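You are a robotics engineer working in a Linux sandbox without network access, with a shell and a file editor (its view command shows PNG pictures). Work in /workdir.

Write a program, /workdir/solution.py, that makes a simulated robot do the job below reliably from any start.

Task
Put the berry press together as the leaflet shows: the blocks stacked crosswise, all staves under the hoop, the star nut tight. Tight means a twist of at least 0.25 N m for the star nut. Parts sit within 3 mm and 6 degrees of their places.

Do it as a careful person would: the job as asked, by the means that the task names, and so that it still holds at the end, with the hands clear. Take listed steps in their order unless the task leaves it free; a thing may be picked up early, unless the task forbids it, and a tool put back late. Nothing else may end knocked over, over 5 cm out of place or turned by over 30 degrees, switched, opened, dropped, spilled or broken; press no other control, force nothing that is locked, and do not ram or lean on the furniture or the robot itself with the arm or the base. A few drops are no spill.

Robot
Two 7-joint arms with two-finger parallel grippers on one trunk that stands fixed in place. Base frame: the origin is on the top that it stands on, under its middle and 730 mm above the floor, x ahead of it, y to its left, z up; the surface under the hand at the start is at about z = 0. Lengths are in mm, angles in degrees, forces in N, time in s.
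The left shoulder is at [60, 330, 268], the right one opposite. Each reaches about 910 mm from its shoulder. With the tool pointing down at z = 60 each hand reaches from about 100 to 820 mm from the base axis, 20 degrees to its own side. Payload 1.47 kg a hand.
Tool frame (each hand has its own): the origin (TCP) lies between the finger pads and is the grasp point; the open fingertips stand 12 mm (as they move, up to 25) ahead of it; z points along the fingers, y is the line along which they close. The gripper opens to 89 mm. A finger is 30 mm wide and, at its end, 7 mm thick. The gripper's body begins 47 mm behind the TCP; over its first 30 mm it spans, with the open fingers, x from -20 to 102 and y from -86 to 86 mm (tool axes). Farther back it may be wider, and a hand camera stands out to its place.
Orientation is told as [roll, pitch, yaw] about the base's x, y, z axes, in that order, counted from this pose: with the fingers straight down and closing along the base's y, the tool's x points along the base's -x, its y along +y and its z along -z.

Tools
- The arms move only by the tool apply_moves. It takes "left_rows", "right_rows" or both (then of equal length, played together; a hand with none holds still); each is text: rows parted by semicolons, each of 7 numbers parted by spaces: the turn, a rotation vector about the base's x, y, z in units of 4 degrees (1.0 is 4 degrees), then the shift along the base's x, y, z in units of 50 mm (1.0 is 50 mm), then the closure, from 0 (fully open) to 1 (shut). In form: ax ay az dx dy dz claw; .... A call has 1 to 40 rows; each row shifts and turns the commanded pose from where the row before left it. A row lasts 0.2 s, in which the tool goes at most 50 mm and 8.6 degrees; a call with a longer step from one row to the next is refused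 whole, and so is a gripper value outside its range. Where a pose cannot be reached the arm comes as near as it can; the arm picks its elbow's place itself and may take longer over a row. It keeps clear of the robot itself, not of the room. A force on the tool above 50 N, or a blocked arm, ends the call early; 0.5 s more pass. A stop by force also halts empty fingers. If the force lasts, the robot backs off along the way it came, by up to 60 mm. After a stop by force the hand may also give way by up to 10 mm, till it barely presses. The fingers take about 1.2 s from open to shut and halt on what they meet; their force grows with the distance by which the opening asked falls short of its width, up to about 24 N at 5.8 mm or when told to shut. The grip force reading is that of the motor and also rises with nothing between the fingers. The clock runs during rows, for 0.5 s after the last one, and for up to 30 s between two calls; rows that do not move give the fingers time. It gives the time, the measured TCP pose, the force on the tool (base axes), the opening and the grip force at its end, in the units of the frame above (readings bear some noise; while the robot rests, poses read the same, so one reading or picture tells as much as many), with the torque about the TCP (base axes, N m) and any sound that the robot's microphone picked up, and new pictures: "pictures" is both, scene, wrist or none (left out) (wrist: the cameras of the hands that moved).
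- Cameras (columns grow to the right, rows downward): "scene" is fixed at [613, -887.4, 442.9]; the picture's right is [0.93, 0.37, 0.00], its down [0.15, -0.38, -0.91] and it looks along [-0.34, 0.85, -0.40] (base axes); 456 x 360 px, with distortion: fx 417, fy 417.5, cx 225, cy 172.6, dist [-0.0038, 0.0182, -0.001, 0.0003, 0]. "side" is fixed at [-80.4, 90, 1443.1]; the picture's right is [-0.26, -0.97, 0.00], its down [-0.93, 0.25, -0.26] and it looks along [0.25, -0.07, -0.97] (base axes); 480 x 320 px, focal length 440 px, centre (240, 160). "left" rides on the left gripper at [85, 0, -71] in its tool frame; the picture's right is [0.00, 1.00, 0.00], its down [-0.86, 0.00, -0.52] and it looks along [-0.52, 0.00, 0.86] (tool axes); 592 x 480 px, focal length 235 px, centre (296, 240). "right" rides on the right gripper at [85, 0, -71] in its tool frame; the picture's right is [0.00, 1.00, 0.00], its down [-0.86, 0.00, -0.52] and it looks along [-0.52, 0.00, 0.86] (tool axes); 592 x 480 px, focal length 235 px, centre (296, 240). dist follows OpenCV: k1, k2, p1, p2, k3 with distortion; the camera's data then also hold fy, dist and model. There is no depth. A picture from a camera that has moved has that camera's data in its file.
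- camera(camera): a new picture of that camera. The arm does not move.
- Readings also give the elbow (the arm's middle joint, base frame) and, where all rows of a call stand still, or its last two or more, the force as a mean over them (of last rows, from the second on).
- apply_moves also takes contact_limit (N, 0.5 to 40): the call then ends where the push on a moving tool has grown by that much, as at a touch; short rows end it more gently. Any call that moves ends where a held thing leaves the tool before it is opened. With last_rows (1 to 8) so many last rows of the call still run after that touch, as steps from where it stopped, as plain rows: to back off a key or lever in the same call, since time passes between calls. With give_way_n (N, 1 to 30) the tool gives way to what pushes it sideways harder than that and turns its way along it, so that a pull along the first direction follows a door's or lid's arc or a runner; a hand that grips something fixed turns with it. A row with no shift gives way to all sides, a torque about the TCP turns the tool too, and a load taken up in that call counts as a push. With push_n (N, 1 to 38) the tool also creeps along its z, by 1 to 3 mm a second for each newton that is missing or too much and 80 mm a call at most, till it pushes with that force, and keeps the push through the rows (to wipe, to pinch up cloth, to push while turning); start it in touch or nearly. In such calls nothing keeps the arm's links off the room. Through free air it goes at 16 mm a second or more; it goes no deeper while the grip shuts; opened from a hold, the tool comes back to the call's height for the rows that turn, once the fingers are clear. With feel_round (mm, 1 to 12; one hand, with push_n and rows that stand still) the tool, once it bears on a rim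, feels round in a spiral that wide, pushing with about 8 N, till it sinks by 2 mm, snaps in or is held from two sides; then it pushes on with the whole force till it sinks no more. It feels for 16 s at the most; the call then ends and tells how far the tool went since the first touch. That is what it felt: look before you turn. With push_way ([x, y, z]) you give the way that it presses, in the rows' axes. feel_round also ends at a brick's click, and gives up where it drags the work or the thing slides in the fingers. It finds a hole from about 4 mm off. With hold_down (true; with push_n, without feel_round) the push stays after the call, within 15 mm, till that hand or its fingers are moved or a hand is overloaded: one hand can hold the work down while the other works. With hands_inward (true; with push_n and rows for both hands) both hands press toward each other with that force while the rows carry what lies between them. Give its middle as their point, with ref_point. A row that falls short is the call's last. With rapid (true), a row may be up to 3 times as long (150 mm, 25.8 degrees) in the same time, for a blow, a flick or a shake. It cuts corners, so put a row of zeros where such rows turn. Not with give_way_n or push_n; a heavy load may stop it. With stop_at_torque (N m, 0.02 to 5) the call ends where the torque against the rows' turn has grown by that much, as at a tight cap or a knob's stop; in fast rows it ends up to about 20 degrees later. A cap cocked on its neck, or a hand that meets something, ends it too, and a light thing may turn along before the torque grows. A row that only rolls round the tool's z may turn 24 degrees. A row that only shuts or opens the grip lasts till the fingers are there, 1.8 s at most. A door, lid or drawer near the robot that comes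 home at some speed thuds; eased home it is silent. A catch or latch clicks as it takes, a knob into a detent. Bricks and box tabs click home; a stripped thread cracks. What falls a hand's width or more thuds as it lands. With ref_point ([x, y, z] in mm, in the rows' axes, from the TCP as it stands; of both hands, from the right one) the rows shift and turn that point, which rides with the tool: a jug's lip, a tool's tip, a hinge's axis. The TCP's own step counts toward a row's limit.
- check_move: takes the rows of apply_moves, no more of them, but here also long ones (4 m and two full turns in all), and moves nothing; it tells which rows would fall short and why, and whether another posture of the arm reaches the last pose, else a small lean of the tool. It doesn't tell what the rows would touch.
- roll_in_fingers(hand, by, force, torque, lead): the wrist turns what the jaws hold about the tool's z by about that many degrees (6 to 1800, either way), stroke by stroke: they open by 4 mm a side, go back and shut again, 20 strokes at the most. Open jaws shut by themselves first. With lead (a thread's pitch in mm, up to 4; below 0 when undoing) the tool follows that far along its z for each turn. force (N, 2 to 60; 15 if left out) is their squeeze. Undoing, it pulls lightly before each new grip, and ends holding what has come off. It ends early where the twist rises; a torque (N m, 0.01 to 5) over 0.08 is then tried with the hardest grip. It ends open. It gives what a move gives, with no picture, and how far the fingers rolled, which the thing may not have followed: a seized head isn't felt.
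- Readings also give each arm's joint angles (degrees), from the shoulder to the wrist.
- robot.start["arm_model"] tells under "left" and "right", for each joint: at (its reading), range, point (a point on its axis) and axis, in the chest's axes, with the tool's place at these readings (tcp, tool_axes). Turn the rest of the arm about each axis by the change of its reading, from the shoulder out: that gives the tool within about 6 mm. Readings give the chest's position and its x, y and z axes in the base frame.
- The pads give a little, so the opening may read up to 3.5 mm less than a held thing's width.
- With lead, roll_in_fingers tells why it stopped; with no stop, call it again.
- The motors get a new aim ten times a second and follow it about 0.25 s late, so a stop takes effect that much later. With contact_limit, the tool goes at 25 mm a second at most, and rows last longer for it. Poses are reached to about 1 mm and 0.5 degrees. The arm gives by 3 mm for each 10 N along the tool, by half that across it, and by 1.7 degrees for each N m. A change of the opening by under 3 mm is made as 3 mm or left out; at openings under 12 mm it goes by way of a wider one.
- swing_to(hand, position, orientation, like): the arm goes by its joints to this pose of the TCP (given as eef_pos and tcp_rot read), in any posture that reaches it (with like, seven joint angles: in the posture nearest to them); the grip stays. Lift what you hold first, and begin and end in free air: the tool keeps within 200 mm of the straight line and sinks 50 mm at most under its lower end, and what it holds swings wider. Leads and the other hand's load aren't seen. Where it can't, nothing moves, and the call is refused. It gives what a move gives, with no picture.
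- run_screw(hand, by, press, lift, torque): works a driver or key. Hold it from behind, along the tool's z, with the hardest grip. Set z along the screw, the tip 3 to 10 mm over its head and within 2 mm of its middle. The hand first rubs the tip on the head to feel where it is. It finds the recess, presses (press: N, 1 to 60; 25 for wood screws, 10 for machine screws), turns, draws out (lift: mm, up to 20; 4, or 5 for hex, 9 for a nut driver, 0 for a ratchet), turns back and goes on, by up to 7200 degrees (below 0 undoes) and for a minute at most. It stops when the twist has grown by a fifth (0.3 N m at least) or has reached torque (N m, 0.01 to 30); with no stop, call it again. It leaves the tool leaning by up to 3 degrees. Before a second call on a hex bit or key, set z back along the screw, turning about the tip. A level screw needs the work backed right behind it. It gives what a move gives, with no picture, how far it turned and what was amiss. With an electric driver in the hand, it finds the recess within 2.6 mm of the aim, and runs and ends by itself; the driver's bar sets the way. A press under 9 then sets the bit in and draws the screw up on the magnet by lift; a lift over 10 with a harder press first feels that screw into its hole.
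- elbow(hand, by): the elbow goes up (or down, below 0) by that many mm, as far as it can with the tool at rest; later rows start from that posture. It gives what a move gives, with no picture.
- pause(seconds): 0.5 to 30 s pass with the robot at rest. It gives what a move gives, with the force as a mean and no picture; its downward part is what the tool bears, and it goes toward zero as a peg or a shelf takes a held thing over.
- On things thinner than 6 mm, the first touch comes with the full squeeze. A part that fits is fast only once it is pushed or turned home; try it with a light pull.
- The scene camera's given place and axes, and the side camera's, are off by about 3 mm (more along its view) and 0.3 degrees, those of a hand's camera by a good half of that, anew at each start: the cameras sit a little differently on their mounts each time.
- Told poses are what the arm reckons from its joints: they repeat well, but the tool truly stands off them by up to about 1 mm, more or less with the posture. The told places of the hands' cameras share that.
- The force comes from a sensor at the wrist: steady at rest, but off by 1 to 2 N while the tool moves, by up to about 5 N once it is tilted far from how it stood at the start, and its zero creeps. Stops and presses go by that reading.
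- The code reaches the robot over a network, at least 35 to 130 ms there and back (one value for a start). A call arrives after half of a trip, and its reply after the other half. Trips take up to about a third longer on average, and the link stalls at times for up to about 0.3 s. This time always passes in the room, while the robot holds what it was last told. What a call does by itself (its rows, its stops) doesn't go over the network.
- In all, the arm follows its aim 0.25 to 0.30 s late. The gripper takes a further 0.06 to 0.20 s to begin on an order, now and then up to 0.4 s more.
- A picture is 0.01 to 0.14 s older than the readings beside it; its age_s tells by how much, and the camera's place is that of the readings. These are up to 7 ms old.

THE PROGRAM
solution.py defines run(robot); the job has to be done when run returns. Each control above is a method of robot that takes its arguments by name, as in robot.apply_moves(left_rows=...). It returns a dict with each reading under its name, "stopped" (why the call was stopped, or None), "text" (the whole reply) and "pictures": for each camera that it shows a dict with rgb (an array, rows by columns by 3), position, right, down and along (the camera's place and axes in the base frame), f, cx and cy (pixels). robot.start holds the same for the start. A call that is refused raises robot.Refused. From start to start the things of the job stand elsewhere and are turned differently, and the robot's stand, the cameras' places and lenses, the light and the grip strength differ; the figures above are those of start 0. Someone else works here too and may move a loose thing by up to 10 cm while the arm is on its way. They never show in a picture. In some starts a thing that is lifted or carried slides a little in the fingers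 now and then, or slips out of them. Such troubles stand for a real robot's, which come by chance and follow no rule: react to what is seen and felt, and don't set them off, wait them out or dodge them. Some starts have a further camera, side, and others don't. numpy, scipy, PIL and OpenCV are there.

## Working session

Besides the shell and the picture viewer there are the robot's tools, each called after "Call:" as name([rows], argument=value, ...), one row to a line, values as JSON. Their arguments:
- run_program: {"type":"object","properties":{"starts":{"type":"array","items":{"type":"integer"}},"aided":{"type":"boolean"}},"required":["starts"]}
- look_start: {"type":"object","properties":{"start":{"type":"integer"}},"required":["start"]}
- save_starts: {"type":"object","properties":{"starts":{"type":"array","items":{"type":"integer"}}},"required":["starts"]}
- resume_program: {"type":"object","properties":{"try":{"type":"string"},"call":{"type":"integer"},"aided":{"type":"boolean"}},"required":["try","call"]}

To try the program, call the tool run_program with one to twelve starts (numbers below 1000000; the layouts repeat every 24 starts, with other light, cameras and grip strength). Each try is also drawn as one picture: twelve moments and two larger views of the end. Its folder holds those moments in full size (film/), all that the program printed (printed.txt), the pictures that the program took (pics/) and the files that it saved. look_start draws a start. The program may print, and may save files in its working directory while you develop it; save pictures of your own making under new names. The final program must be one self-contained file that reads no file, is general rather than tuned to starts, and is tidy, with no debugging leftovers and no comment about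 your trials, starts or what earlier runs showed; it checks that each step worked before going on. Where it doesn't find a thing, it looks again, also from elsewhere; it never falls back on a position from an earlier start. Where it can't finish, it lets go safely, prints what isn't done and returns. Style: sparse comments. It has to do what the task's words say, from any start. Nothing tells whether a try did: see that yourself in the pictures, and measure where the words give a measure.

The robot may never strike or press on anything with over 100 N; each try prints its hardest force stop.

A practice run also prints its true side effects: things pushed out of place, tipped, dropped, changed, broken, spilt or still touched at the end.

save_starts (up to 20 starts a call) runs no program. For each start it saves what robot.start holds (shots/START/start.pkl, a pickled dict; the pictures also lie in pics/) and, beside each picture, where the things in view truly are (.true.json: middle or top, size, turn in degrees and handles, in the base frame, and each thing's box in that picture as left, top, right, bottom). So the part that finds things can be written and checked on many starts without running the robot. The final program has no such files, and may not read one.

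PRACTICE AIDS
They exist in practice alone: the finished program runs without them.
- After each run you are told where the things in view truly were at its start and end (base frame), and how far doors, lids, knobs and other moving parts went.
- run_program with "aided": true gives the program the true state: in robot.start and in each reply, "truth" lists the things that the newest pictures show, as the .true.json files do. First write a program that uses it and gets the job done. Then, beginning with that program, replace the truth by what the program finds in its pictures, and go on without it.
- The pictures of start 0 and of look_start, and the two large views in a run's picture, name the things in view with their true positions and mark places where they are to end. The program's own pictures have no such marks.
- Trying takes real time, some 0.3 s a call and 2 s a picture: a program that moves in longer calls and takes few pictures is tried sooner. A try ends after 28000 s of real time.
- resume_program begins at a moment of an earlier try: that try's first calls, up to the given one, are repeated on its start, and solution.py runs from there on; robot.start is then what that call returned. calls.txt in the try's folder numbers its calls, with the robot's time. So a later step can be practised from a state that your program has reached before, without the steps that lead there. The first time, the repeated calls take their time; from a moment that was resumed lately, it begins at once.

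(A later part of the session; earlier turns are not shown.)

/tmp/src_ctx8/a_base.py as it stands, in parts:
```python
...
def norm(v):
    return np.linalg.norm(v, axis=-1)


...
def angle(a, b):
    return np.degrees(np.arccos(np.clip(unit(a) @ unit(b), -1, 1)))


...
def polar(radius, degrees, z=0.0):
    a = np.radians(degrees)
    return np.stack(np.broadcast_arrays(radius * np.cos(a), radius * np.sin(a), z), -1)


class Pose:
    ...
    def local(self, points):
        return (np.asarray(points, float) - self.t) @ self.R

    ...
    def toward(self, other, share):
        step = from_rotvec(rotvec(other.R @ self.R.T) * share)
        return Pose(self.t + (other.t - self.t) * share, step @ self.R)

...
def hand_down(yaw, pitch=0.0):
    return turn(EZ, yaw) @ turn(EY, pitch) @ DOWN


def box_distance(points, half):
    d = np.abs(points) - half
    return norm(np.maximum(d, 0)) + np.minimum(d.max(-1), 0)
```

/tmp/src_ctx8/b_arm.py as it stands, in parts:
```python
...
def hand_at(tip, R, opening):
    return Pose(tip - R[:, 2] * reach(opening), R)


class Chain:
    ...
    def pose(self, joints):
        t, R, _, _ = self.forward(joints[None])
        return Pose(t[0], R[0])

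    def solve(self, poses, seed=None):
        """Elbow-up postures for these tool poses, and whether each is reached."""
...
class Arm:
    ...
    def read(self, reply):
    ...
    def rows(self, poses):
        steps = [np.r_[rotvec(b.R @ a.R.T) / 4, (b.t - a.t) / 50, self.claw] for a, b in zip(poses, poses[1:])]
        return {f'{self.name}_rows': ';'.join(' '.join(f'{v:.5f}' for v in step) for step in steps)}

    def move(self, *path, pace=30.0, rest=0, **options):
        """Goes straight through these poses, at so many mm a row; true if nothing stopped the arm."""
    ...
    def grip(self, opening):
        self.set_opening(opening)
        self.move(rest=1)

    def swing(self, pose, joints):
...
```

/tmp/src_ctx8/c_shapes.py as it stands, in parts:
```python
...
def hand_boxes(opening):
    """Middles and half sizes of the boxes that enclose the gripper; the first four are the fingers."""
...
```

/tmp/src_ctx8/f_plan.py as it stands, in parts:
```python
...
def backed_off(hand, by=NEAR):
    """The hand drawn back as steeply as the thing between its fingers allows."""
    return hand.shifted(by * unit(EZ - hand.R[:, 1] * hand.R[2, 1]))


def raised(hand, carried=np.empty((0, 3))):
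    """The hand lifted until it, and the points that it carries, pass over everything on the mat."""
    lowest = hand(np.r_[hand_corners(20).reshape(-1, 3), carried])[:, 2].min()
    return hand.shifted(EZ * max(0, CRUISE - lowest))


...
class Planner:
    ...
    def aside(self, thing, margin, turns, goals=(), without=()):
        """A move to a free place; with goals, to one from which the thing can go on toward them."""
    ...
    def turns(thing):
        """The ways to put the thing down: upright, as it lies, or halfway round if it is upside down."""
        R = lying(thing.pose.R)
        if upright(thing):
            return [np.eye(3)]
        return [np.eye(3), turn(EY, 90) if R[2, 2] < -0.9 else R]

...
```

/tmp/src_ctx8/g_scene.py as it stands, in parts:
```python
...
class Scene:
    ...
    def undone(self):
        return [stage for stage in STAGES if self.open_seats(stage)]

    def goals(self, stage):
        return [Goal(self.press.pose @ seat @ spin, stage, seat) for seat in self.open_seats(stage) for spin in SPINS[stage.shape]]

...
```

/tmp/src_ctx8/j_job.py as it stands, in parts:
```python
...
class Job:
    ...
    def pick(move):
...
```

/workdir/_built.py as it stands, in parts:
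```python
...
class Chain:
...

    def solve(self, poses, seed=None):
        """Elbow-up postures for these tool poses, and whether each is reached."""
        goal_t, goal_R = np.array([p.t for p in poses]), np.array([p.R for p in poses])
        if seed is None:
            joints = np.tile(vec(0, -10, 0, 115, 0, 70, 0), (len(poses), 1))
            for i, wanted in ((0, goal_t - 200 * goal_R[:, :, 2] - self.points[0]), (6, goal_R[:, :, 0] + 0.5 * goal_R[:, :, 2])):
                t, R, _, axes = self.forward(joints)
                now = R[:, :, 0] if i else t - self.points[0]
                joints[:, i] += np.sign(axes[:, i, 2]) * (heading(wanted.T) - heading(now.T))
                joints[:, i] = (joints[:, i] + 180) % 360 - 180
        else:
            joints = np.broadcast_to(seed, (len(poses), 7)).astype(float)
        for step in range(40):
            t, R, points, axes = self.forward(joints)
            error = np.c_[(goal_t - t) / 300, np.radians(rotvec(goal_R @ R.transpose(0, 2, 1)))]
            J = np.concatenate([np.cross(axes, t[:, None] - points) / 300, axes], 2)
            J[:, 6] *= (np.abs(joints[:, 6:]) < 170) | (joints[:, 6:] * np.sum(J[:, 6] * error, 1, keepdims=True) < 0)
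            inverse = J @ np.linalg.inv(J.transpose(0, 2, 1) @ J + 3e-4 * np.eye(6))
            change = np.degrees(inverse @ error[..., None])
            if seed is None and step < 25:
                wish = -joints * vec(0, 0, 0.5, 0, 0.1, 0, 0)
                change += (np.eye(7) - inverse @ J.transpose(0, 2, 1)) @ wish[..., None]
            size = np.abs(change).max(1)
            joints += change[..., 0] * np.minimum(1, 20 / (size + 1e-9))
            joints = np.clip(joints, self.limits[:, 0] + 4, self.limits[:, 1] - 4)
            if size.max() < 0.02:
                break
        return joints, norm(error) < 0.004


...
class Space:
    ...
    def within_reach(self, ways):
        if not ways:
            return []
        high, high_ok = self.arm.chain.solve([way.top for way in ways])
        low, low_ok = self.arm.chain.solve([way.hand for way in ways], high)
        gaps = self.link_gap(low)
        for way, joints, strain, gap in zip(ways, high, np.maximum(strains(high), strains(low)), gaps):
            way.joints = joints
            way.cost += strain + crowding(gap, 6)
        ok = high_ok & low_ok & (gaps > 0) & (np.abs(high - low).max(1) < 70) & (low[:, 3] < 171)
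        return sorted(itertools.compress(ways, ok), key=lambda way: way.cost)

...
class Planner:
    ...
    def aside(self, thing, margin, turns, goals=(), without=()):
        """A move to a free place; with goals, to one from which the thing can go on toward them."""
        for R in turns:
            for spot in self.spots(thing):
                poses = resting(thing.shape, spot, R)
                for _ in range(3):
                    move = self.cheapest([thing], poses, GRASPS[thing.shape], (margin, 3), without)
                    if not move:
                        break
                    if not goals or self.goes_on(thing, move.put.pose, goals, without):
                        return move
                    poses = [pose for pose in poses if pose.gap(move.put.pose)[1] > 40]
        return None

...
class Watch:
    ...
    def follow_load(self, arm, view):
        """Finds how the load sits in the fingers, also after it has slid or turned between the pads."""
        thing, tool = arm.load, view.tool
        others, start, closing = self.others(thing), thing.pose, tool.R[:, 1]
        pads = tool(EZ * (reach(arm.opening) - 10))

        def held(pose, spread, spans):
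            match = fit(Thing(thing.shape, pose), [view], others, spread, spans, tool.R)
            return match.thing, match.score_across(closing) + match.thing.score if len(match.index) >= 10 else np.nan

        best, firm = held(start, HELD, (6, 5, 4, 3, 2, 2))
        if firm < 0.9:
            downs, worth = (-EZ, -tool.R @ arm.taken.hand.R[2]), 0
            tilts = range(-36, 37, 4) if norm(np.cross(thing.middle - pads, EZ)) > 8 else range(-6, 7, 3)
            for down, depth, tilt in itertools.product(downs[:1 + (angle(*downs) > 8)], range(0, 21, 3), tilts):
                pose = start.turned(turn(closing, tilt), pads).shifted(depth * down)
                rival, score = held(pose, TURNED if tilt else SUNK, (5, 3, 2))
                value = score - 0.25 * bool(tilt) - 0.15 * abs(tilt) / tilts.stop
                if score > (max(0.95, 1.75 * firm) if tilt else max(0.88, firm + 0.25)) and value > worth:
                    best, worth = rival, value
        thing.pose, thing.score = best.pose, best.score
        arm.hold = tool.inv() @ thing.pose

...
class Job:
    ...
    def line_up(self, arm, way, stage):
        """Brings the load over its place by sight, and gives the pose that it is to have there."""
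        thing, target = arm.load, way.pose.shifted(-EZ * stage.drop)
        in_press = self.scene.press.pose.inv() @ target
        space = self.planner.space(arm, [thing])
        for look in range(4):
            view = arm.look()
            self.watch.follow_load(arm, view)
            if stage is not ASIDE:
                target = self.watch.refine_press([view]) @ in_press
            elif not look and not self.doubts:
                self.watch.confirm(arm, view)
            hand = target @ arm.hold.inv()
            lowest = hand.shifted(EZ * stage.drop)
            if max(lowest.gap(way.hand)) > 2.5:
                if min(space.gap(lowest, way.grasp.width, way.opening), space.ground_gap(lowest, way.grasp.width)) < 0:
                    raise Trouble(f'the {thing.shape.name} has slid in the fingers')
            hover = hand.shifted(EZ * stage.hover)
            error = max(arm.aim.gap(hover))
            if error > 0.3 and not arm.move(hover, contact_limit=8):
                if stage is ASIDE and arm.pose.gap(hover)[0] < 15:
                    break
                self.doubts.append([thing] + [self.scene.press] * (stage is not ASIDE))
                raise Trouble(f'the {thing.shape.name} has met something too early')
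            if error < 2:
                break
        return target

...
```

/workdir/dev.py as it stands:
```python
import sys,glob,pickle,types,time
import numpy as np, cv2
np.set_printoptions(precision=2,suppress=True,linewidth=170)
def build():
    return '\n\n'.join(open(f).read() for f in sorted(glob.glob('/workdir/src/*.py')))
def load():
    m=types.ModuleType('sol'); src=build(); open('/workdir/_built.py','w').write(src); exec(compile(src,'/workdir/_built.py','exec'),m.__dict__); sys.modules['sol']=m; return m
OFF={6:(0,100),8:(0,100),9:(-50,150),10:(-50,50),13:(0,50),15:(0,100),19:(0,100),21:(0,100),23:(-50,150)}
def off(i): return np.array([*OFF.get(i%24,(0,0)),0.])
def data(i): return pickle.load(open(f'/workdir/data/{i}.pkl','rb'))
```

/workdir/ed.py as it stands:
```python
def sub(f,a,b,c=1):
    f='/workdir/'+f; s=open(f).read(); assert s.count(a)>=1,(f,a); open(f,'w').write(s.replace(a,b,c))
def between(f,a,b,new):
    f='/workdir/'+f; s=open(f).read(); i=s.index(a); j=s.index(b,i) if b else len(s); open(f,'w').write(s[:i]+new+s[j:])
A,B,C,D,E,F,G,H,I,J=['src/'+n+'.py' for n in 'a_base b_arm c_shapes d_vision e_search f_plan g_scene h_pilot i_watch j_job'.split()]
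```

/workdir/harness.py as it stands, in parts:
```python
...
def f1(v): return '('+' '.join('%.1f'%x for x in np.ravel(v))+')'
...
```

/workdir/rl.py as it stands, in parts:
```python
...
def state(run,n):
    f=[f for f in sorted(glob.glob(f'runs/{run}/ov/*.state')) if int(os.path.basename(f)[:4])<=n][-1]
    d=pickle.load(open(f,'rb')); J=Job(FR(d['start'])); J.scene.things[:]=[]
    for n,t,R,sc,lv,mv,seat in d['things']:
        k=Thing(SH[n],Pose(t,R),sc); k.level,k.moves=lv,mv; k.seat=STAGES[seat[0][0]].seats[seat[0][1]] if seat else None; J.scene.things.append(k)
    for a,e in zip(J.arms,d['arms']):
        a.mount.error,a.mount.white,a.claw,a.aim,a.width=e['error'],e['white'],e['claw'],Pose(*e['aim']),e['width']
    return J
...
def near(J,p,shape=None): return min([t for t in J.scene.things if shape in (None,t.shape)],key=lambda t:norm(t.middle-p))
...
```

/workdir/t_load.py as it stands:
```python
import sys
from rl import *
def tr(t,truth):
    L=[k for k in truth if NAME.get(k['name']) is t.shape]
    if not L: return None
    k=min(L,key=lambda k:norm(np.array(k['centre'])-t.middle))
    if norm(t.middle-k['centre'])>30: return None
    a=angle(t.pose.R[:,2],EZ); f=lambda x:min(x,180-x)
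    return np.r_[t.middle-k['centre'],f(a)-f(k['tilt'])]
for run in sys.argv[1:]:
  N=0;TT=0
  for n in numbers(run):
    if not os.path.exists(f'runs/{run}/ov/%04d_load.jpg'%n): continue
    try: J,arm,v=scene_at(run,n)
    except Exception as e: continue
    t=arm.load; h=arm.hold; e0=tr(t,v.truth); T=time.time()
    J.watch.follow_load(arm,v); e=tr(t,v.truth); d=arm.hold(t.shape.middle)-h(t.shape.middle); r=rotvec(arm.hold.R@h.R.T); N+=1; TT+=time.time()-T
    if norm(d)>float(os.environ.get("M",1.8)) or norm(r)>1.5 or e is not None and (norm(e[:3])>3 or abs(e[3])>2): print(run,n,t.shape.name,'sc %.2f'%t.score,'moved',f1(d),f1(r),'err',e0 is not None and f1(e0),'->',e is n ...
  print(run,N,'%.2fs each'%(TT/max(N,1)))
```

```bash
cd /workdir && cp solution.py /tmp/stub.py && cat > solution.py <<'EOF'
exec(open('/workdir/harness.py').read())
def run(robot):
    J=Job(robot); arm=J.arms[1]; L=J.arms[0]
    L.swing(L.home,L.home_joints); arm.swing(arm.home,arm.home_joints)
    out=open('probe.txt','w'); rec=[]
    for op in (37,):
      arm.grip(op)
      for tip in ((19.5,-243.5,10),):
        for tilt in (35,45,55):
          for yaw in range(-30,200,15):
            R=hand_down(yaw+180,tilt)   # wrist toward yaw
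            R=R if R[:2,2]@polar(1,yaw)[:2]<0 else hand_down(yaw,tilt)
            hand=hand_at(vec(*tip),R,22); top=raised(backed_off(hand))
            (hi,),(ok,)=arm.chain.solve([top]); (lo,),(ok2,)=arm.chain.solve([hand],hi)
            if not(ok and ok2) : print(op,tip,tilt,yaw,'noIK',ok,ok2,file=out,flush=True); continue
            s=arm.swing(top,hi)
            if not s:
                arm.swing(arm.home,arm.home_joints); s=arm.swing(top,hi)
            txt='refused' if not s else robot.check_move(**arm.rows([arm.aim,backed_off(hand),hand]))['text'][:200]
            print(op,tip,tilt,yaw,'R20 %.1f'%R[2,0],f1(lo),'now',f1(arm.joints),txt,file=out,flush=True)
EOF
```

```text
(no output)
```

Call:
run_program(starts=[23])

```text
start 23: the program ran to its end; ended at 78 s after 62 calls; force stops 0; side effects: none; picture: runs/036_start23/film.png
truly, at the start (base frame, mm): round strainer middle [310.0, 260.0, 18.0], turned -90.0 degrees; half pressing plate middle [341.0, 410.0, 16.0], turned -90.0 degrees; half pressing plate middle [207.0, 462.0, 16.0], turned 60.0 degrees; press block middle [172.0, 351.0, 21.0], turned -80.0 degrees; press block middle [100.0, 127.0, 17.0], turned -57.0 degrees; press block middle [143.0, -210.0, 21.0], turned 173.0 degrees; press block middle [19.0, -244.0, 13.0], turned 158.0 degrees; red thrust disc middle [340.0, -95.0, 13.0], turned -90.0 degrees; basket stave middle [475.0, 177.0, 50.0], turned 81.0 degrees; basket stave middle [435.0, 120.0, 58.0], turned -168.0 degrees; basket stave middle [286.0, 514.0, 50.0], turned 57.0 degrees; basket stave middle [429.0, 513.0, 50.0], turned 63.0 degrees; basket stave middle [492.0, 434.0, 50.0], turned -160.0 degrees; basket stave middle [508.0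, -70.0, 23.0], turned 4.0 degrees; basket stave middle [426.0, 69.0, 58.0], turned 21.0 degrees; basket stave middle [420.0, -193.0, 58.0], turned -90.0 degrees
truly, at the end (base frame, mm): round strainer middle [310.0, 260.0, 18.0], turned -90.0 degrees; half pressing plate middle [341.0, 410.0, 16.0], turned -90.0 degrees; half pressing plate middle [207.0, 462.0, 16.0], turned 60.0 degrees; press block middle [172.0, 351.0, 21.0], turned -80.0 degrees; press block middle [100.0, 127.0, 17.0], turned -57.0 degrees; press block middle [143.0, -210.0, 21.0], turned 173.0 degrees; press block middle [19.0, -244.0, 13.0], turned 158.0 degrees; red thrust disc middle [340.0, -95.0, 13.0], turned -90.0 degrees; basket stave middle [475.0, 177.0, 50.0], turned 81.0 degrees; basket stave middle [435.0, 120.0, 58.0], turned -168.0 degrees; basket stave middle [286.0, 514.0, 50.0], turned 57.0 degrees; basket stave middle [429.0, 513.0, 50.0], turned 63.0 degrees; basket stave middle [492.0, 434.0, 50.0], turned -160.0 degrees; basket stave middle [508.0, -70.0, 23.0], turned 4.0 degrees; basket stave middle [426.0, 69.0, 58.0], turned 21.0 degrees; basket stave middle [420.0, -193.0, 58.0], turned -90.0 degrees
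```

```bash
cd /workdir && cp /tmp/stub.py solution.py; cat runs/036_start23/probe.txt | cut -c1-260
```

```text
37 (19.5, -243.5, 10) 35 -30 noIK True False
37 (19.5, -243.5, 10) 35 -15 noIK True False
37 (19.5, -243.5, 10) 35 0 noIK True False
37 (19.5, -243.5, 10) 35 15 noIK True False
37 (19.5, -243.5, 10) 35 30 noIK True False
37 (19.5, -243.5, 10) 35 45 noIK True False
37 (19.5, -243.5, 10) 35 60 R20 0.6 (83.5 -17.6 -0.1 175.4 15.9 56.0 -169.5) now (82.2 -48.5 -1.9 161.3 10.6 100.1 -159.8) right hand would fall short: row 1, 2 (row 1: the arm would meet the robot's body; short by 115.0 mm and 0.0 degrees; another posture of 
37 (19.5, -243.5, 10) 35 75 R20 0.6 (97.2 -15.0 -5.9 173.1 9.8 56.0 -171.0) now (90.7 -44.9 -0.6 159.3 8.1 99.5 -165.8) right hand would fall short: row 1, 2 (row 1: the arm would meet the robot's body; short by 24.0 mm and 0.0 degrees; no clear posture reache
37 (19.5, -243.5, 10) 35 90 R20 0.6 (117.6 -13.9 -19.0 171.5 1.9 56.2 -171.0) now (100.4 -42.5 -1.0 158.0 4.9 99.1 -170.8) right hand would fall short: row 1, 2 (row 1: the arm would meet the robot's body; short by 26.0 mm and 0.0 degrees; no clear posture rea
37 (19.5, -243.5, 10) 35 105 R20 0.6 (137.9 -14.1 -32.0 170.4 -6.1 56.9 -171.0) now (117.8 -41.6 -8.1 157.2 -0.7 98.8 -171.5) right hand would fall short: row 1, 2 (row 1: the arm would meet the robot's body; short by 103.0 mm and 0.0 degrees; no clear posture
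37 (19.5, -243.5, 10) 35 120 R20 0.6 (85.7 -14.5 35.9 170.2 8.7 57.2 171.0) now (102.5 -42.4 14.0 157.1 3.8 99.2 169.5) right hand would fall short: row 2 (row 2: the arm would meet the robot's body; short by 31.0 mm and 0.0 degrees; no clear posture reaches t
37 (19.5, -243.5, 10) 35 135 R20 0.6 (105.4 -13.8 23.5 171.0 0.8 56.4 171.0) now (123.5 -42.2 3.7 157.8 -2.9 98.8 170.9) right hand would fall short: row 1, 2 (row 1: the arm would meet the robot's body; short by 28.0 mm and 0.0 degrees; no clear posture reach
37 (19.5, -243.5, 10) 35 150 R20 0.6 (123.4 -14.6 13.2 172.5 -6.2 55.9 170.3) now (134.3 -44.1 2.6 158.9 -6.4 99.1 166.6) right hand would fall short: row 1, 2 (row 1: the arm would meet the robot's body; short by 32.0 mm and 0.0 degrees; no clear posture reac
37 (19.5, -243.5, 10) 35 165 R20 0.6 (143.3 -16.6 0.5 174.5 -14.4 56.0 170.4) now (-33.9 -44.1 -0.1 133.4 0.1 90.5 66.0) refused
37 (19.5, -243.5, 10) 35 180 noIK True False
37 (19.5, -243.5, 10) 35 195 noIK True False
37 (19.5, -243.5, 10) 45 -30 noIK True False
37 (19.5, -243.5, 10) 45 -15 noIK True False
37 (19.5, -243.5, 10) 45 0 noIK True False
37 (19.5, -243.5, 10) 45 15 noIK True False
37 (19.5, -243.5, 10) 45 30 R20 0.7 (61.6 -9.2 -2.2 174.1 23.8 58.4 -171.0) now (-33.8 -44.1 0.0 133.4 0.1 90.4 66.1) refused
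37 (19.5, -243.5, 10) 45 45 R20 0.7 (91.6 -6.3 -22.8 170.4 17.5 58.5 -170.2) now (66.9 -40.5 -1.2 160.3 14.5 102.6 -161.0) right hand would fall short: row 1, 2 (row 1: the arm would meet the robot's body; short by 103.0 mm and 0.0 degrees; another posture of 
37 (19.5, -243.5, 10) 45 60 R20 0.7 (122.4 -4.3 -43.8 167.2 12.7 59.5 -171.0) now (77.9 -35.6 -0.8 157.3 11.8 101.7 -165.0) right hand would fall short: row 1, 2 (row 1: the arm would meet the robot's body; short by 26.0 mm and 0.0 degrees; another posture of 
37 (19.5, -243.5, 10) 45 75 R20 0.7 (164.4 -4.6 -76.6 164.7 6.7 60.4 -171.0) now (87.9 -32.3 -0.4 155.2 9.0 101.4 -169.0) every row is in reach
37 (19.5, -243.5, 10) 45 90 noIK True False
37 (19.5, -243.5, 10) 45 105 noIK True False
37 (19.5, -243.5, 10) 45 120 R20 0.7 (22.3 -8.9 98.9 161.5 8.1 62.7 171.0) now (98.8 -30.1 18.5 152.2 2.8 101.5 170.5) every row is in reach
37 (19.5, -243.5, 10) 45 135 R20 0.7 (34.1 -6.9 96.0 162.4 1.7 61.7 171.0) now (119.9 -29.7 8.2 153.0 -2.8 101.1 171.1) right hand would fall short: row 1, 2 (row 1: the arm would meet the robot's body; short by 25.0 mm and 0.0 degrees; another posture of the 
37 (19.5, -243.5, 10) 45 150 R20 0.7 (54.0 -6.0 85.5 164.0 -3.5 60.6 170.1) now (133.6 -31.6 5.3 154.5 -6.8 101.0 168.2) right hand would fall short: row 1, 2 (row 1: the arm would meet the robot's body; short by 31.0 mm and 0.0 degrees; another posture of the
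37 (19.5, -243.5, 10) 45 165 R20 0.7 (92.2 -4.2 56.1 166.3 -10.7 59.8 171.0) now (144.3 -34.7 5.1 156.6 -9.7 101.2 164.3) right hand would fall short: row 1, 2 (row 1: the arm would meet the robot's body; short by 96.0 mm and 0.0 degrees; no clear posture reac
37 (19.5, -243.5, 10) 45 180 R20 0.7 (134.4 -5.2 23.2 169.2 -16.6 59.0 171.0) now (-33.6 -43.8 -0.2 133.2 0.0 90.7 66.0) refused
37 (19.5, -243.5, 10) 45 195 R20 0.7 (161.7 -7.9 5.5 172.7 -22.0 58.5 171.0) now (-33.6 -43.8 -0.1 133.2 0.0 90.7 66.1) refused
37 (19.5, -243.5, 10) 55 -30 noIK True False
37 (19.5, -243.5, 10) 55 -15 noIK True False
37 (19.5, -243.5, 10) 55 0 R20 0.8 (112.5 -6.0 -85.9 175.4 21.4 57.2 -171.0) now (-33.6 -43.8 -0.1 133.2 0.0 90.7 66.1) refused
37 (19.5, -243.5, 10) 55 15 R20 0.8 (156.2 -6.0 -115.5 170.8 20.3 59.0 -171.0) now (-33.6 -43.8 -0.1 133.2 0.0 90.7 66.1) refused
37 (19.5, -243.5, 10) 55 30 noIK True False
37 (19.5, -243.5, 10) 55 45 R20 0.8 (25.3 9.8 38.8 162.6 13.0 62.7 -170.0) now (65.2 -27.8 -1.8 156.8 15.2 104.0 -164.6) right hand would fall short: row 1, 2 (row 1: the arm would meet the robot's body; short by 95.0 mm and 0.0 degrees; another posture of the
37 (19.5, -243.5, 10) 55 60 R20 0.8 (37.0 12.2 37.6 159.2 7.8 64.5 -169.2) now (75.0 -23.5 -0.1 153.5 12.6 103.9 -168.2) right hand would fall short: row 1, 2 (row 1: the arm would meet the robot's body; short by 24.0 mm and 0.0 degrees; another posture of the
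37 (19.5, -243.5, 10) 55 75 R20 0.8 (54.1 13.1 31.4 156.4 4.5 66.4 -170.5) now (86.2 -20.5 0.1 150.9 9.4 103.9 -171.3) every row is in reach
37 (19.5, -243.5, 10) 55 90 noIK True False
37 (19.5, -243.5, 10) 55 105 noIK True False
37 (19.5, -243.5, 10) 55 120 R20 0.8 (-23.0 -16.2 144.1 153.1 7.7 69.4 170.8) now (-34.6 -43.8 0.4 133.3 0.5 90.6 65.7) refused
37 (19.5, -243.5, 10) 55 135 R20 0.8 (-16.2 -15.0 147.1 154.0 2.3 68.3 170.7) now (108.4 -19.0 20.5 148.7 -2.2 103.6 170.0) right hand would fall short: row 1, 2 (row 1: the arm would meet the robot's body; short by 21.0 mm and 0.0 degrees; another posture of 
37 (19.5, -243.5, 10) 55 150 R20 0.8 (-7.5 -13.7 148.5 155.7 -2.8 66.9 170.6) now (136.0 -19.9 4.2 150.3 -7.7 103.7 171.1) right hand would fall short: row 1, 2 (row 1: the arm would meet the robot's body; short by 30.0 mm and 0.0 degrees; another posture of t
37 (19.5, -243.5, 10) 55 165 noIK True False
37 (19.5, -243.5, 10) 55 180 noIK True False
37 (19.5, -243.5, 10) 55 195 noIK True False
```

```bash
cd /workdir && cat > solution.py <<'EOF'
exec(open('/workdir/harness.py').read())
def run(robot):
    J=Job(robot); arm=J.arms[1]; L=J.arms[0]
    L.swing(L.home,L.home_joints); arm.swing(arm.home,arm.home_joints)
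    out=open('probe.txt','w'); rec=[]
    for op in (44,):
      arm.grip(op)
      for x in (0,24):
        tip=vec(19.5,-243.5,10)+polar(x,157.6)
        for tilt in (45,55):
          for yaw in (157.6,145,135,125):
            R=hand_down(yaw+180,tilt)   # wrist toward yaw
            R=R if R[:2,2]@polar(1,yaw)[:2]<0 else hand_down(yaw,tilt)
            hand=hand_at(vec(*tip),R,22); top=raised(backed_off(hand))
            (hi,),(ok,)=arm.chain.solve([top]); (lo,),(ok2,)=arm.chain.solve([hand],hi)
            if not(ok) : print(op,x,tilt,yaw,'noIK',ok,ok2,file=out,flush=True); continue
            s=arm.swing(top,hi)
            if not s:
                arm.swing(arm.home,arm.home_joints); s=arm.swing(top,hi)
            if not s: print(op,x,tilt,yaw,'refused',file=out,flush=True); continue
            txt=robot.check_move(**arm.rows([arm.aim,backed_off(hand),hand]))['text'][:260]
            print(op,x,tilt,yaw,ok2,f1(lo),'now',f1(arm.joints),txt,file=out,flush=True)
            txt=robot.check_move(**arm.rows([arm.aim.toward(hand,s) for s in np.linspace(0,1,18)]))['text'][:260]
            print('      fine',txt,file=out,flush=True)
            if x==0 and tilt==45 and yaw in(157.6,135):
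                for k in range(6):
                    goal=top.toward(backed_off(hand),(k+1)/6); arm.move(goal,contact_limit=8)
                    print('          real',f1(arm.pose.t),f1(arm.pose.gap(goal)),f1(arm.joints),arm.stopped,file=out,flush=True)
                arm.move(top)
EOF
```

```text
(no output)
```

Call:
run_program(starts=[23])

```text
start 23: the program ran to its end; ended at 50 s after 65 calls; force stops 0; side effects: none; picture: runs/037_start23/film.png
truly, at the start (base frame, mm): round strainer middle [310.0, 260.0, 18.0], turned -90.0 degrees; half pressing plate middle [341.0, 410.0, 16.0], turned -90.0 degrees; half pressing plate middle [207.0, 462.0, 16.0], turned 60.0 degrees; press block middle [172.0, 351.0, 21.0], turned -80.0 degrees; press block middle [100.0, 127.0, 17.0], turned -57.0 degrees; press block middle [143.0, -210.0, 21.0], turned 173.0 degrees; press block middle [19.0, -244.0, 13.0], turned 158.0 degrees; red thrust disc middle [340.0, -95.0, 13.0], turned -90.0 degrees; basket stave middle [475.0, 177.0, 50.0], turned 81.0 degrees; basket stave middle [435.0, 120.0, 58.0], turned -168.0 degrees; basket stave middle [286.0, 514.0, 50.0], turned 57.0 degrees; basket stave middle [429.0, 513.0, 50.0], turned 63.0 degrees; basket stave middle [492.0, 434.0, 50.0], turned -160.0 degrees; basket stave middle [508.0, -70.0, 23.0], turned 4.0 degrees; basket stave middle [426.0, 69.0, 58.0], turned 21.0 degrees; basket stave middle [420.0, -193.0, 58.0], turned -90.0 degrees
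truly, at the end (base frame, mm): round strainer middle [310.0, 260.0, 18.0], turned -90.0 degrees; half pressing plate middle [341.0, 410.0, 16.0], turned -90.0 degrees; half pressing plate middle [207.0, 462.0, 16.0], turned 60.0 degrees; press block middle [172.0, 351.0, 21.0], turned -80.0 degrees; press block middle [100.0, 127.0, 17.0], turned -57.0 degrees; press block middle [143.0, -210.0, 21.0], turned 173.0 degrees; press block middle [19.0, -244.0, 13.0], turned 158.0 degrees; red thrust disc middle [340.0, -95.0, 13.0], turned -90.0 degrees; basket stave middle [475.0, 177.0, 50.0], turned 81.0 degrees; basket stave middle [435.0, 120.0, 58.0], turned -168.0 degrees; basket stave middle [286.0, 514.0, 50.0], turned 57.0 degrees; basket stave middle [429.0, 513.0, 50.0], turned 63.0 degrees; basket stave middle [492.0, 434.0, 50.0], turned -160.0 degrees; basket stave middle [508.0, -70.0, 23.0], turned 4.0 degrees; basket stave middle [426.0, 69.0, 58.0], turned 21.0 degrees; basket stave middle [420.0, -193.0, 58.0], turned -90.0 degrees
```

```bash
cd /workdir && cp /tmp/stub.py solution.py; cat runs/037_start23/probe.txt | sed 's/right hand would fall short//; s/the arm would meet the robot.s body/BODY/' | cut -c1-330
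```

```text
44 0 45 157.6 True (71.5 -4.4 72.3 165.1 -7.8 60.2 171.0) now (139.0 -32.9 4.8 155.5 -8.4 101.0 166.0) : row 1, 2 (row 1: BODY; short by 96.0 mm and 0.0 degrees; no clear posture reaches the last pose from here)
      fine : row 3, 4, 5, 6, 7, 8, 9, 10, 11, 12, 13, 14, 15, 16, 17 (row 3: BODY; short by 7.0 mm and 0.0 degrees; no clear posture reaches the last pose from here)
          real (3.8 -237.5 176.4) (1.0 0.2) (138.4 -31.1 5.5 157.7 -8.1 97.0 166.5) None
          real (3.5 -237.1 174.0) (17.3 0.2) (138.3 -30.7 5.6 157.9 -8.1 96.5 166.6) None
          real (3.4 -237.0 174.1) (37.1 0.2) (138.3 -30.7 5.6 157.9 -8.1 96.4 166.6) None
          real (3.4 -237.0 174.1) (56.9 0.2) (138.3 -30.7 5.6 157.9 -8.1 96.4 166.6) None
          real (3.4 -237.0 174.1) (76.7 0.2) (138.3 -30.7 5.6 157.9 -8.1 96.4 166.6) None
          real (3.4 -237.0 174.1) (96.4 0.2) (138.3 -30.7 5.6 157.9 -8.1 96.4 166.6) None
44 0 45 145 True (46.4 -5.6 89.7 163.4 -2.6 61.0 171.0) now (130.0 -30.7 5.2 154.0 -5.7 100.9 169.6) : row 1, 2 (row 1: BODY; short by 30.0 mm and 0.0 degrees; another posture of the arm reaches the last pose)
      fine : row 10, 11, 12, 13, 14, 15, 16, 17 (row 10: BODY; short by 10.0 mm and 0.0 degrees; another posture of the arm reaches the last pose)
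44 0 45 135 True (34.1 -6.9 96.0 162.4 1.7 61.7 171.0) now (120.2 -29.8 8.1 153.1 -2.8 101.0 171.0) : row 1, 2 (row 1: BODY; short by 26.0 mm and 0.0 degrees; another posture of the arm reaches the last pose)
      fine : row 10, 11, 12, 13, 14, 15, 16, 17 (row 10: BODY; short by 6.0 mm and 0.0 degrees; another posture of the arm reaches the last pose)
          real (7.1 -231.4 176.6) (0.4 0.1) (119.7 -27.9 8.7 155.2 -2.6 97.0 171.3) None
          real (7.3 -231.1 156.5) (0.4 0.1) (119.1 -25.5 9.4 157.1 -2.4 92.7 171.7) None
          real (7.2 -231.0 136.4) (0.6 0.1) (118.5 -22.6 10.1 158.7 -2.4 88.2 172.2) None
          real (7.3 -231.5 117.4) (0.6 0.1) (118.0 -19.6 10.8 160.1 -2.4 83.9 172.7) None
          real (7.0 -231.3 103.1) (5.7 0.1) (117.5 -16.8 11.2 160.9 -2.5 80.4 173.3) None
          real (6.7 -230.9 103.2) (25.6 0.1) (117.5 -16.9 11.2 160.8 -2.5 80.4 173.3) None
44 0 45 125 True (25.8 -8.4 98.4 161.7 6.2 62.4 170.8) now (105.0 -29.7 15.8 152.4 1.2 101.2 170.4) every row is in reach
      fine every row is in reach
44 0 55 157.6 True (-0.4 -13.2 146.8 156.9 -4.8 66.0 170.0) now (140.3 -21.2 5.3 151.4 -9.3 103.5 169.0) : row 1, 2 (row 1: BODY; short by 38.0 mm and 0.0 degrees; another posture of the arm reaches the last pose)
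      fine : row 9, 10, 11, 12, 13, 14, 15, 16, 17 (row 9: BODY; short by 8.0 mm and 0.0 degrees; another posture of the arm reaches the last pose)
44 0 55 145 True (-12.0 -13.9 149.6 155.0 -1.5 67.4 171.0) now (126.6 -19.3 9.5 149.7 -5.9 103.6 170.7) : row 1, 2 (row 1: BODY; short by 29.0 mm and 0.0 degrees; another posture of the arm reaches the last pose)
      fine : row 10, 11, 12, 13, 14, 15, 16, 17 (row 10: BODY; short by 9.0 mm and 0.0 degrees; another posture of the arm reaches the last pose)
44 0 55 135 True (-16.2 -15.0 147.1 154.0 2.3 68.3 170.7) now (108.2 -19.1 20.7 148.6 -2.1 103.7 170.0) : row 1, 2 (row 1: BODY; short by 23.0 mm and 0.0 degrees; another posture of the arm reaches the last pose)
      fine : row 11, 12, 13, 14, 15, 16, 17 (row 11: BODY; short by 10.0 mm and 0.0 degrees; another posture of the arm reaches the last pose)
44 0 55 125 True (-21.6 -15.7 145.9 153.3 5.7 69.1 171.0) now (94.4 -19.4 27.1 148.1 1.1 104.0 170.4) every row is in reach
      fine every row is in reach
44 24 45 157.6 False (171.0 2.2 -29.8 160.6 -10.0 61.8 171.0) now (139.0 -27.7 6.0 151.7 -7.5 99.4 167.0) every row is in reach
      fine every row is in reach
44 24 45 145 True (20.8 -7.0 117.2 159.0 -0.4 62.4 171.0) now (129.0 -25.7 7.6 150.2 -4.0 99.6 170.4) every row is in reach
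      fine every row is in reach
44 24 45 135 True (16.4 -8.6 116.1 158.2 4.3 63.1 171.0) now (110.6 -26.2 19.0 149.5 0.9 99.9 169.2) every row is in reach
      fine every row is in reach
44 24 45 125 True (13.3 -10.2 113.7 157.8 9.2 63.9 171.0) now (99.7 -26.4 23.2 149.1 4.2 100.4 170.5) every row is in reach
      fine every row is in reach
44 24 55 157.6 True (-8.5 -15.0 155.4 152.2 -4.9 68.2 171.0) now (139.1 -16.0 7.5 147.0 -8.5 103.1 169.7) every row is in reach
      fine every row is in reach
44 24 55 145 True (-12.5 -16.6 151.5 150.6 0.5 69.5 170.6) now (117.3 -15.3 20.1 145.5 -3.7 103.3 170.3) every row is in reach
      fine every row is in reach
44 24 55 135 True (-17.4 -17.3 150.2 149.7 4.3 70.4 171.0) now (99.3 -15.8 31.0 144.7 0.0 103.6 170.2) every row is in reach
      fine every row is in reach
44 24 55 125 True (-20.2 -18.2 146.9 149.2 8.6 71.2 170.8) now (86.2 -16.6 37.3 144.2 3.5 104.1 171.2) every row is in reach
      fine every row is in reach
```

```bash
cd /workdir && cat > /tmp/e1.py <<'EOF'
from ed import *
sub(B,"""    def solve(self, poses, seed=None):
        \"\"\"Elbow-up postures for these tool poses, and whether each is reached.\"\"\"""","""    def solve(self, poses, seed=None, margin=4.0):
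        \"\"\"Elbow-up postures for these tool poses, a margin off the joints' ends, and whether each is reached.\"\"\"""")
sub(B,"(np.abs(joints[:, 6:]) < 170)","(np.abs(joints[:, 6:]) < self.limits[6, 1] - margin - 1)")
sub(B,"self.limits[:, 0] + 4, self.limits[:, 1] - 4","self.limits[:, 0] + margin, self.limits[:, 1] - margin")
sub(F,"self.arm.chain.solve([way.hand for way in ways], high)","self.arm.chain.solve([way.hand for way in ways], high, 0)")
sub(J,"if stage is ASIDE and arm.pose.gap(hover)[0] < 15:","if stage is ASIDE and arm.pose.gap(hover)[0] < 15 * (1 + self.tries):")
sub(J,"""            for _ in range(3):
                with contextlib.suppress(Trouble):
                    if arm.load and not arm.empty:""","""            for self.tries in range(1, 5):
                with contextlib.suppress(Trouble):
                    if arm.load and not arm.empty:""")
sub(I,"tilts = range(-36, 37, 4) if norm(np.cross(thing.middle - pads, EZ)) > 8 else range(-6, 7, 3)",
"tilts = range(-52, 53, 4) if norm(np.cross(thing.middle - pads, EZ)) > 4 else range(-6, 7, 3)")
EOF
python3 /tmp/e1.py; cat > /tmp/t1.py <<'EOF'
import sys; sys.path.insert(0,'/workdir')
from rl import *
J=state('035_start23',243)
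print(J.arms[1].chain.limits)
t=near(J,vec(19,-243,13),BLOCK); st=J.scene.undone()[0]
for k in range(6):
    T=time.time(); m=J.planner.aside(t,3 if k<5 else 1,J.planner.turns(t),J.scene.goals(st))
    if not m: print('none'); continue
    print('%.1fs'%(time.time()-T),m.arm.name,f1(m.pick.hand.t),m.pick.grasp.width,'tilt %.0f'%angle(m.pick.hand.R[:,2],-EZ),'gap %.1f'%m.pick.gap,m.pick.opening,'cost %.1f'%m.pick.cost,m.pick.grasp.cost,f1(m.pick.joints))
    m.arm.shunned.append(m.pick.hand)
EOF
python3 /tmp/t1.py; M=3 python3 t_load.py 035_start18 | tail -12
```

```text
[[-175.  175.]
 [-116.  118.]
 [-175.  175.]
 [  -3.  181.]
 [-175.  175.]
 [ -95.  178.]
 [-175.  175.]]
0.6s right (-5.9 -233.0 28.4) 22 tilt 45 gap 15.2 44 cost 11.4 1.7777777777777777 (144.3 -30.5 0.4 153.8 -9.1 100.8 168.9)
1.0s right (25.9 -228.0 22.6) 74 tilt 60 gap 3.0 89.0 cost 26.7 1.5 (81.8 -17.2 -1.5 151.1 11.2 105.1 -170.2)
none
none
none
0.7s right (13.0 -240.8 32.0) 22 tilt 45 gap 1.2 37 cost 33.0 3.2777777777777777 (143.3 -35.7 0.5 156.7 -9.8 103.0 167.7)
035_start18 319 block sc 0.45 moved (-8.4 -0.3 3.1) (-0.1 -47.7 -0.2) err (3.5 0.5 7.7 -47.9) -> (-0.3 0.8 -0.4 -0.3)
035_start18 324 block sc 0.17 moved (-0.3 0.0 -0.3) (0.0 0.0 -0.0) err (4.0 -0.6 8.4 -47.9) -> (3.6 -0.6 8.4 -47.9)
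035_start18 329 block sc 0.14 moved (-0.3 0.0 -0.3) (0.0 0.0 -0.0) err (3.5 -0.0 7.8 -47.9) -> (3.0 -0.0 7.8 -47.9)
035_start18 334 block sc 0.17 moved (0.0 0.2 -0.0) (0.0 -0.0 0.1) err (3.3 -0.7 7.9 -47.9) -> (3.3 -0.9 7.9 -47.8)
035_start18 340 block sc 0.15 moved (-0.1 0.1 -0.1) (0.0 -0.0 0.1) err (2.6 -0.5 7.8 -47.8) -> (2.5 -0.6 7.8 -47.7)
035_start18 345 block sc 0.17 moved (-0.1 0.1 -0.2) (0.0 0.0 0.1) err (3.7 -0.3 7.1 -47.9) -> (3.5 -0.4 7.2 -47.8)
035_start18 350 block sc 0.15 moved (0.2 -0.0 0.3) (0.0 -0.0 -0.0) err (2.6 -0.7 7.7 -47.8) -> (3.0 -0.7 7.6 -47.8)
035_start18 25 0.07s each
```

```bash
cd /workdir && grep -n "def hand_boxes" -A22 src/*.py | cut -d- -f3- | cut -c1-200; grep -n "STAND = " -B3 -A8 src/c_shapes.py; cat > /tmp/t2.py <<'EOF'
import sys; sys.path.insert(0,'/workdir')
from rl import *
C=vec(60,-330)
def row(x,tilt,yaw,op,z,res):
    tip=vec(19.5,-243.5,10)+polar(x,157.6)
    R=hand_down(yaw+180,tilt); R=R if R[:2,2]@polar(1,yaw)[:2]<0 else hand_down(yaw,tilt)
    hand=hand_at(tip,R,22)
    mid,half=hand_boxes(op)
    h=Pose((*hand.t[:2],z),R)
    line=np.c_[np.tile(C,(300,1)),np.arange(300)]
    d=[box_distance(h.local(line)-m,s).min() for m,s in zip(mid,half)]
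    cam=h(vec(88,0,-80))
    print(res,x,tilt,yaw,op,z,f1(d),'cam',f1(cam),'%.0f'%norm(cam[:2]-C),'tcp %.0f'%norm(h.t[:2]-C))
for a in [(0,45,157.6,44,174,'NO'),(0,45,157.6,37,112,'NO'),(0,45,145,44,110,'NO'),(0,45,135,44,103,'NO'),(0,45,125,44,100,'ok'),(0,45,120,37,100,'ok'),(0,45,75,37,100,'ok'),(0,45,60,37,105,'NO'),(0,55,157.6,44,115,'NO'),(0,55,135,44,100,'NO'),(0,55,125,44,100,'ok'),(24,45,157.6,44,100,'ok'),(24,55,157.6,44,100,'ok'),(12,45,157.6,44,100,'??'),(0,35,75,37,100,'NO'),(0,35,90,37,100,'NO'),(0,35,120,37,60,'NO')]: row(*a)
EOF
python3 /tmp/t2.py
```

```text
src/c_shapes.py:186:def hand_boxes(opening):
    """Middles and half sizes of the boxes that enclose the gripper; the first four are the fingers."""
    gap, tip = opening / 2, reach(opening)
    spans = [((-15, side * gap, tip - back), (15, side * (gap + thick), tip - front))
             for front, back, thick in ((0, 10, 7), (10, 40, 12)) for side in (-1, 1)]
    spans += [((-15, side * min(gap, 20), -60), (15, side * (gap + thick), tip - front))
              for front, thick in ((40, 24), (55, 41)) for side in (-1, 1)]
    spans += [((-20, -53, -72), (26, 53, -47)), ((-28, -53, -85), (30, 53, -72)), ((-38, -53, -160), (38, 53, -85)),
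              ((-58, -18, -115), (-35, 18, -80)), ((70, -15, -98), (104, 15, -60)), ((35, -8, -125), (85, 8, -85))]
    spans = np.array(spans, float)
    return spans.mean(1), np.abs(spans[:, 1] - spans[:, 0]) / 2


CORNERS = np.array(list(itertools.product((-1, 1), repeat=3)), float)


def hand_corners(opening):
    middles, halves = hand_boxes(opening)
    return middles[:, None] + halves[:, None] * CORNERS
166-    return stand.solid(32, 32, 0, 85).solid(74, 26, 85, 104, -6)
167-
168-
169:STAND = make_stand()
170-
171-
172-class Thing:
173-    def __init__(self, shape, pose, score=0.0):
174-        self.shape, self.pose, self.score = shape, pose, score
175-        self.seat, self.moves, self.level = None, 0, False
176-
177-    @property
NO 0 45 157.6 44 174 (105.8 70.5 110.0 74.5 122.9 91.1 130.8 99.8 103.6 118.3 121.8 175.7 75.5 104.6) cam (8.4 -238.9 292.8) 105 tcp 109
NO 0 45 157.6 37 112 (102.7 71.9 107.0 75.5 121.5 91.3 129.4 99.4 103.6 118.3 121.8 175.7 75.5 104.6) cam (8.4 -238.9 230.8) 105 tcp 109
NO 0 45 145 44 110 (101.1 75.6 106.3 81.5 122.0 101.6 131.0 112.2 115.3 130.1 133.7 184.2 76.6 108.0) cam (9.7 -236.6 228.8) 106 tcp 111
NO 0 45 135 44 103 (97.0 80.3 103.0 87.3 120.6 108.6 130.2 119.2 122.3 137.2 140.7 189.3 78.3 110.2) cam (11.0 -235.0 221.8) 107 tcp 112
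ok 0 45 125 44 100 (92.9 84.7 99.4 91.8 118.6 112.9 128.7 123.5 126.6 141.4 145.0 193.1 80.6 112.1) cam (12.6 -233.7 218.8) 107 tcp 113
ok 0 45 120 37 100 (89.2 85.7 96.0 92.8 116.5 113.9 126.8 124.4 127.7 142.5 146.0 194.1 81.7 112.8) cam (13.5 -233.1 218.8) 107 tcp 113
ok 0 45 75 37 100 (72.6 101.8 76.6 106.4 93.3 121.4 101.9 129.6 105.9 120.7 124.2 177.5 75.6 105.3) cam (22.6 -231.9 218.8) 105 tcp 110
NO 0 45 60 37 105 (69.1 106.6 70.4 109.8 81.2 121.2 85.6 127.9 90.8 105.1 108.5 165.0 75.5 100.9) cam (25.5 -233.1 223.8) 103 tcp 107
NO 0 55 157.6 44 115 (107.1 72.4 112.1 77.5 127.8 97.6 137.2 108.1 115.0 133.1 139.2 182.5 94.4 125.2) cam (-13.3 -230.0 233.0) 124 tcp 111
NO 0 55 135 44 100 (98.8 82.5 105.8 90.6 126.6 115.2 137.9 127.5 133.8 152.0 158.1 196.4 101.3 133.4) cam (-5.6 -218.4 218.0) 129 tcp 115
ok 0 55 125 44 100 (94.9 86.9 102.4 95.1 124.9 119.5 136.7 131.8 138.1 156.3 162.4 200.1 104.0 135.7) cam (-0.9 -214.4 218.0) 131 tcp 116
ok 24 45 157.6 44 100 (121.2 92.0 126.3 96.9 141.3 114.7 149.9 123.8 127.4 142.2 145.8 198.9 94.9 125.5) cam (-13.8 -229.8 218.8) 124 tcp 129
ok 24 55 157.6 44 100 (122.7 94.0 128.7 100.0 146.6 121.2 156.8 132.1 138.9 157.1 163.1 205.8 115.5 147.0) cam (-35.5 -220.8 218.0) 145 tcp 132
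?? 12 45 157.6 44 100 (113.1 81.1 117.8 85.6 131.8 102.8 140.1 111.8 115.5 130.3 133.8 187.3 84.9 114.9) cam (-2.7 -234.4 218.8) 114 tcp 119
NO 0 35 75 37 100 (71.0 100.8 73.8 104.3 86.3 116.1 92.8 122.5 93.4 104.5 105.4 167.7 59.2 85.4) cam (16.4 -255.0 216.0) 87 tcp 107
NO 0 35 90 37 100 (76.2 95.2 81.0 99.7 97.6 114.1 106.2 121.5 106.5 117.5 118.4 176.8 56.2 86.3) cam (19.5 -255.4 216.0) 85 tcp 109
NO 0 35 120 37 60 (87.5 84.0 93.0 89.7 109.6 106.8 117.9 115.3 115.1 126.2 127.1 184.0 58.7 88.6) cam (25.4 -253.8 176.0) 84 tcp 110
```

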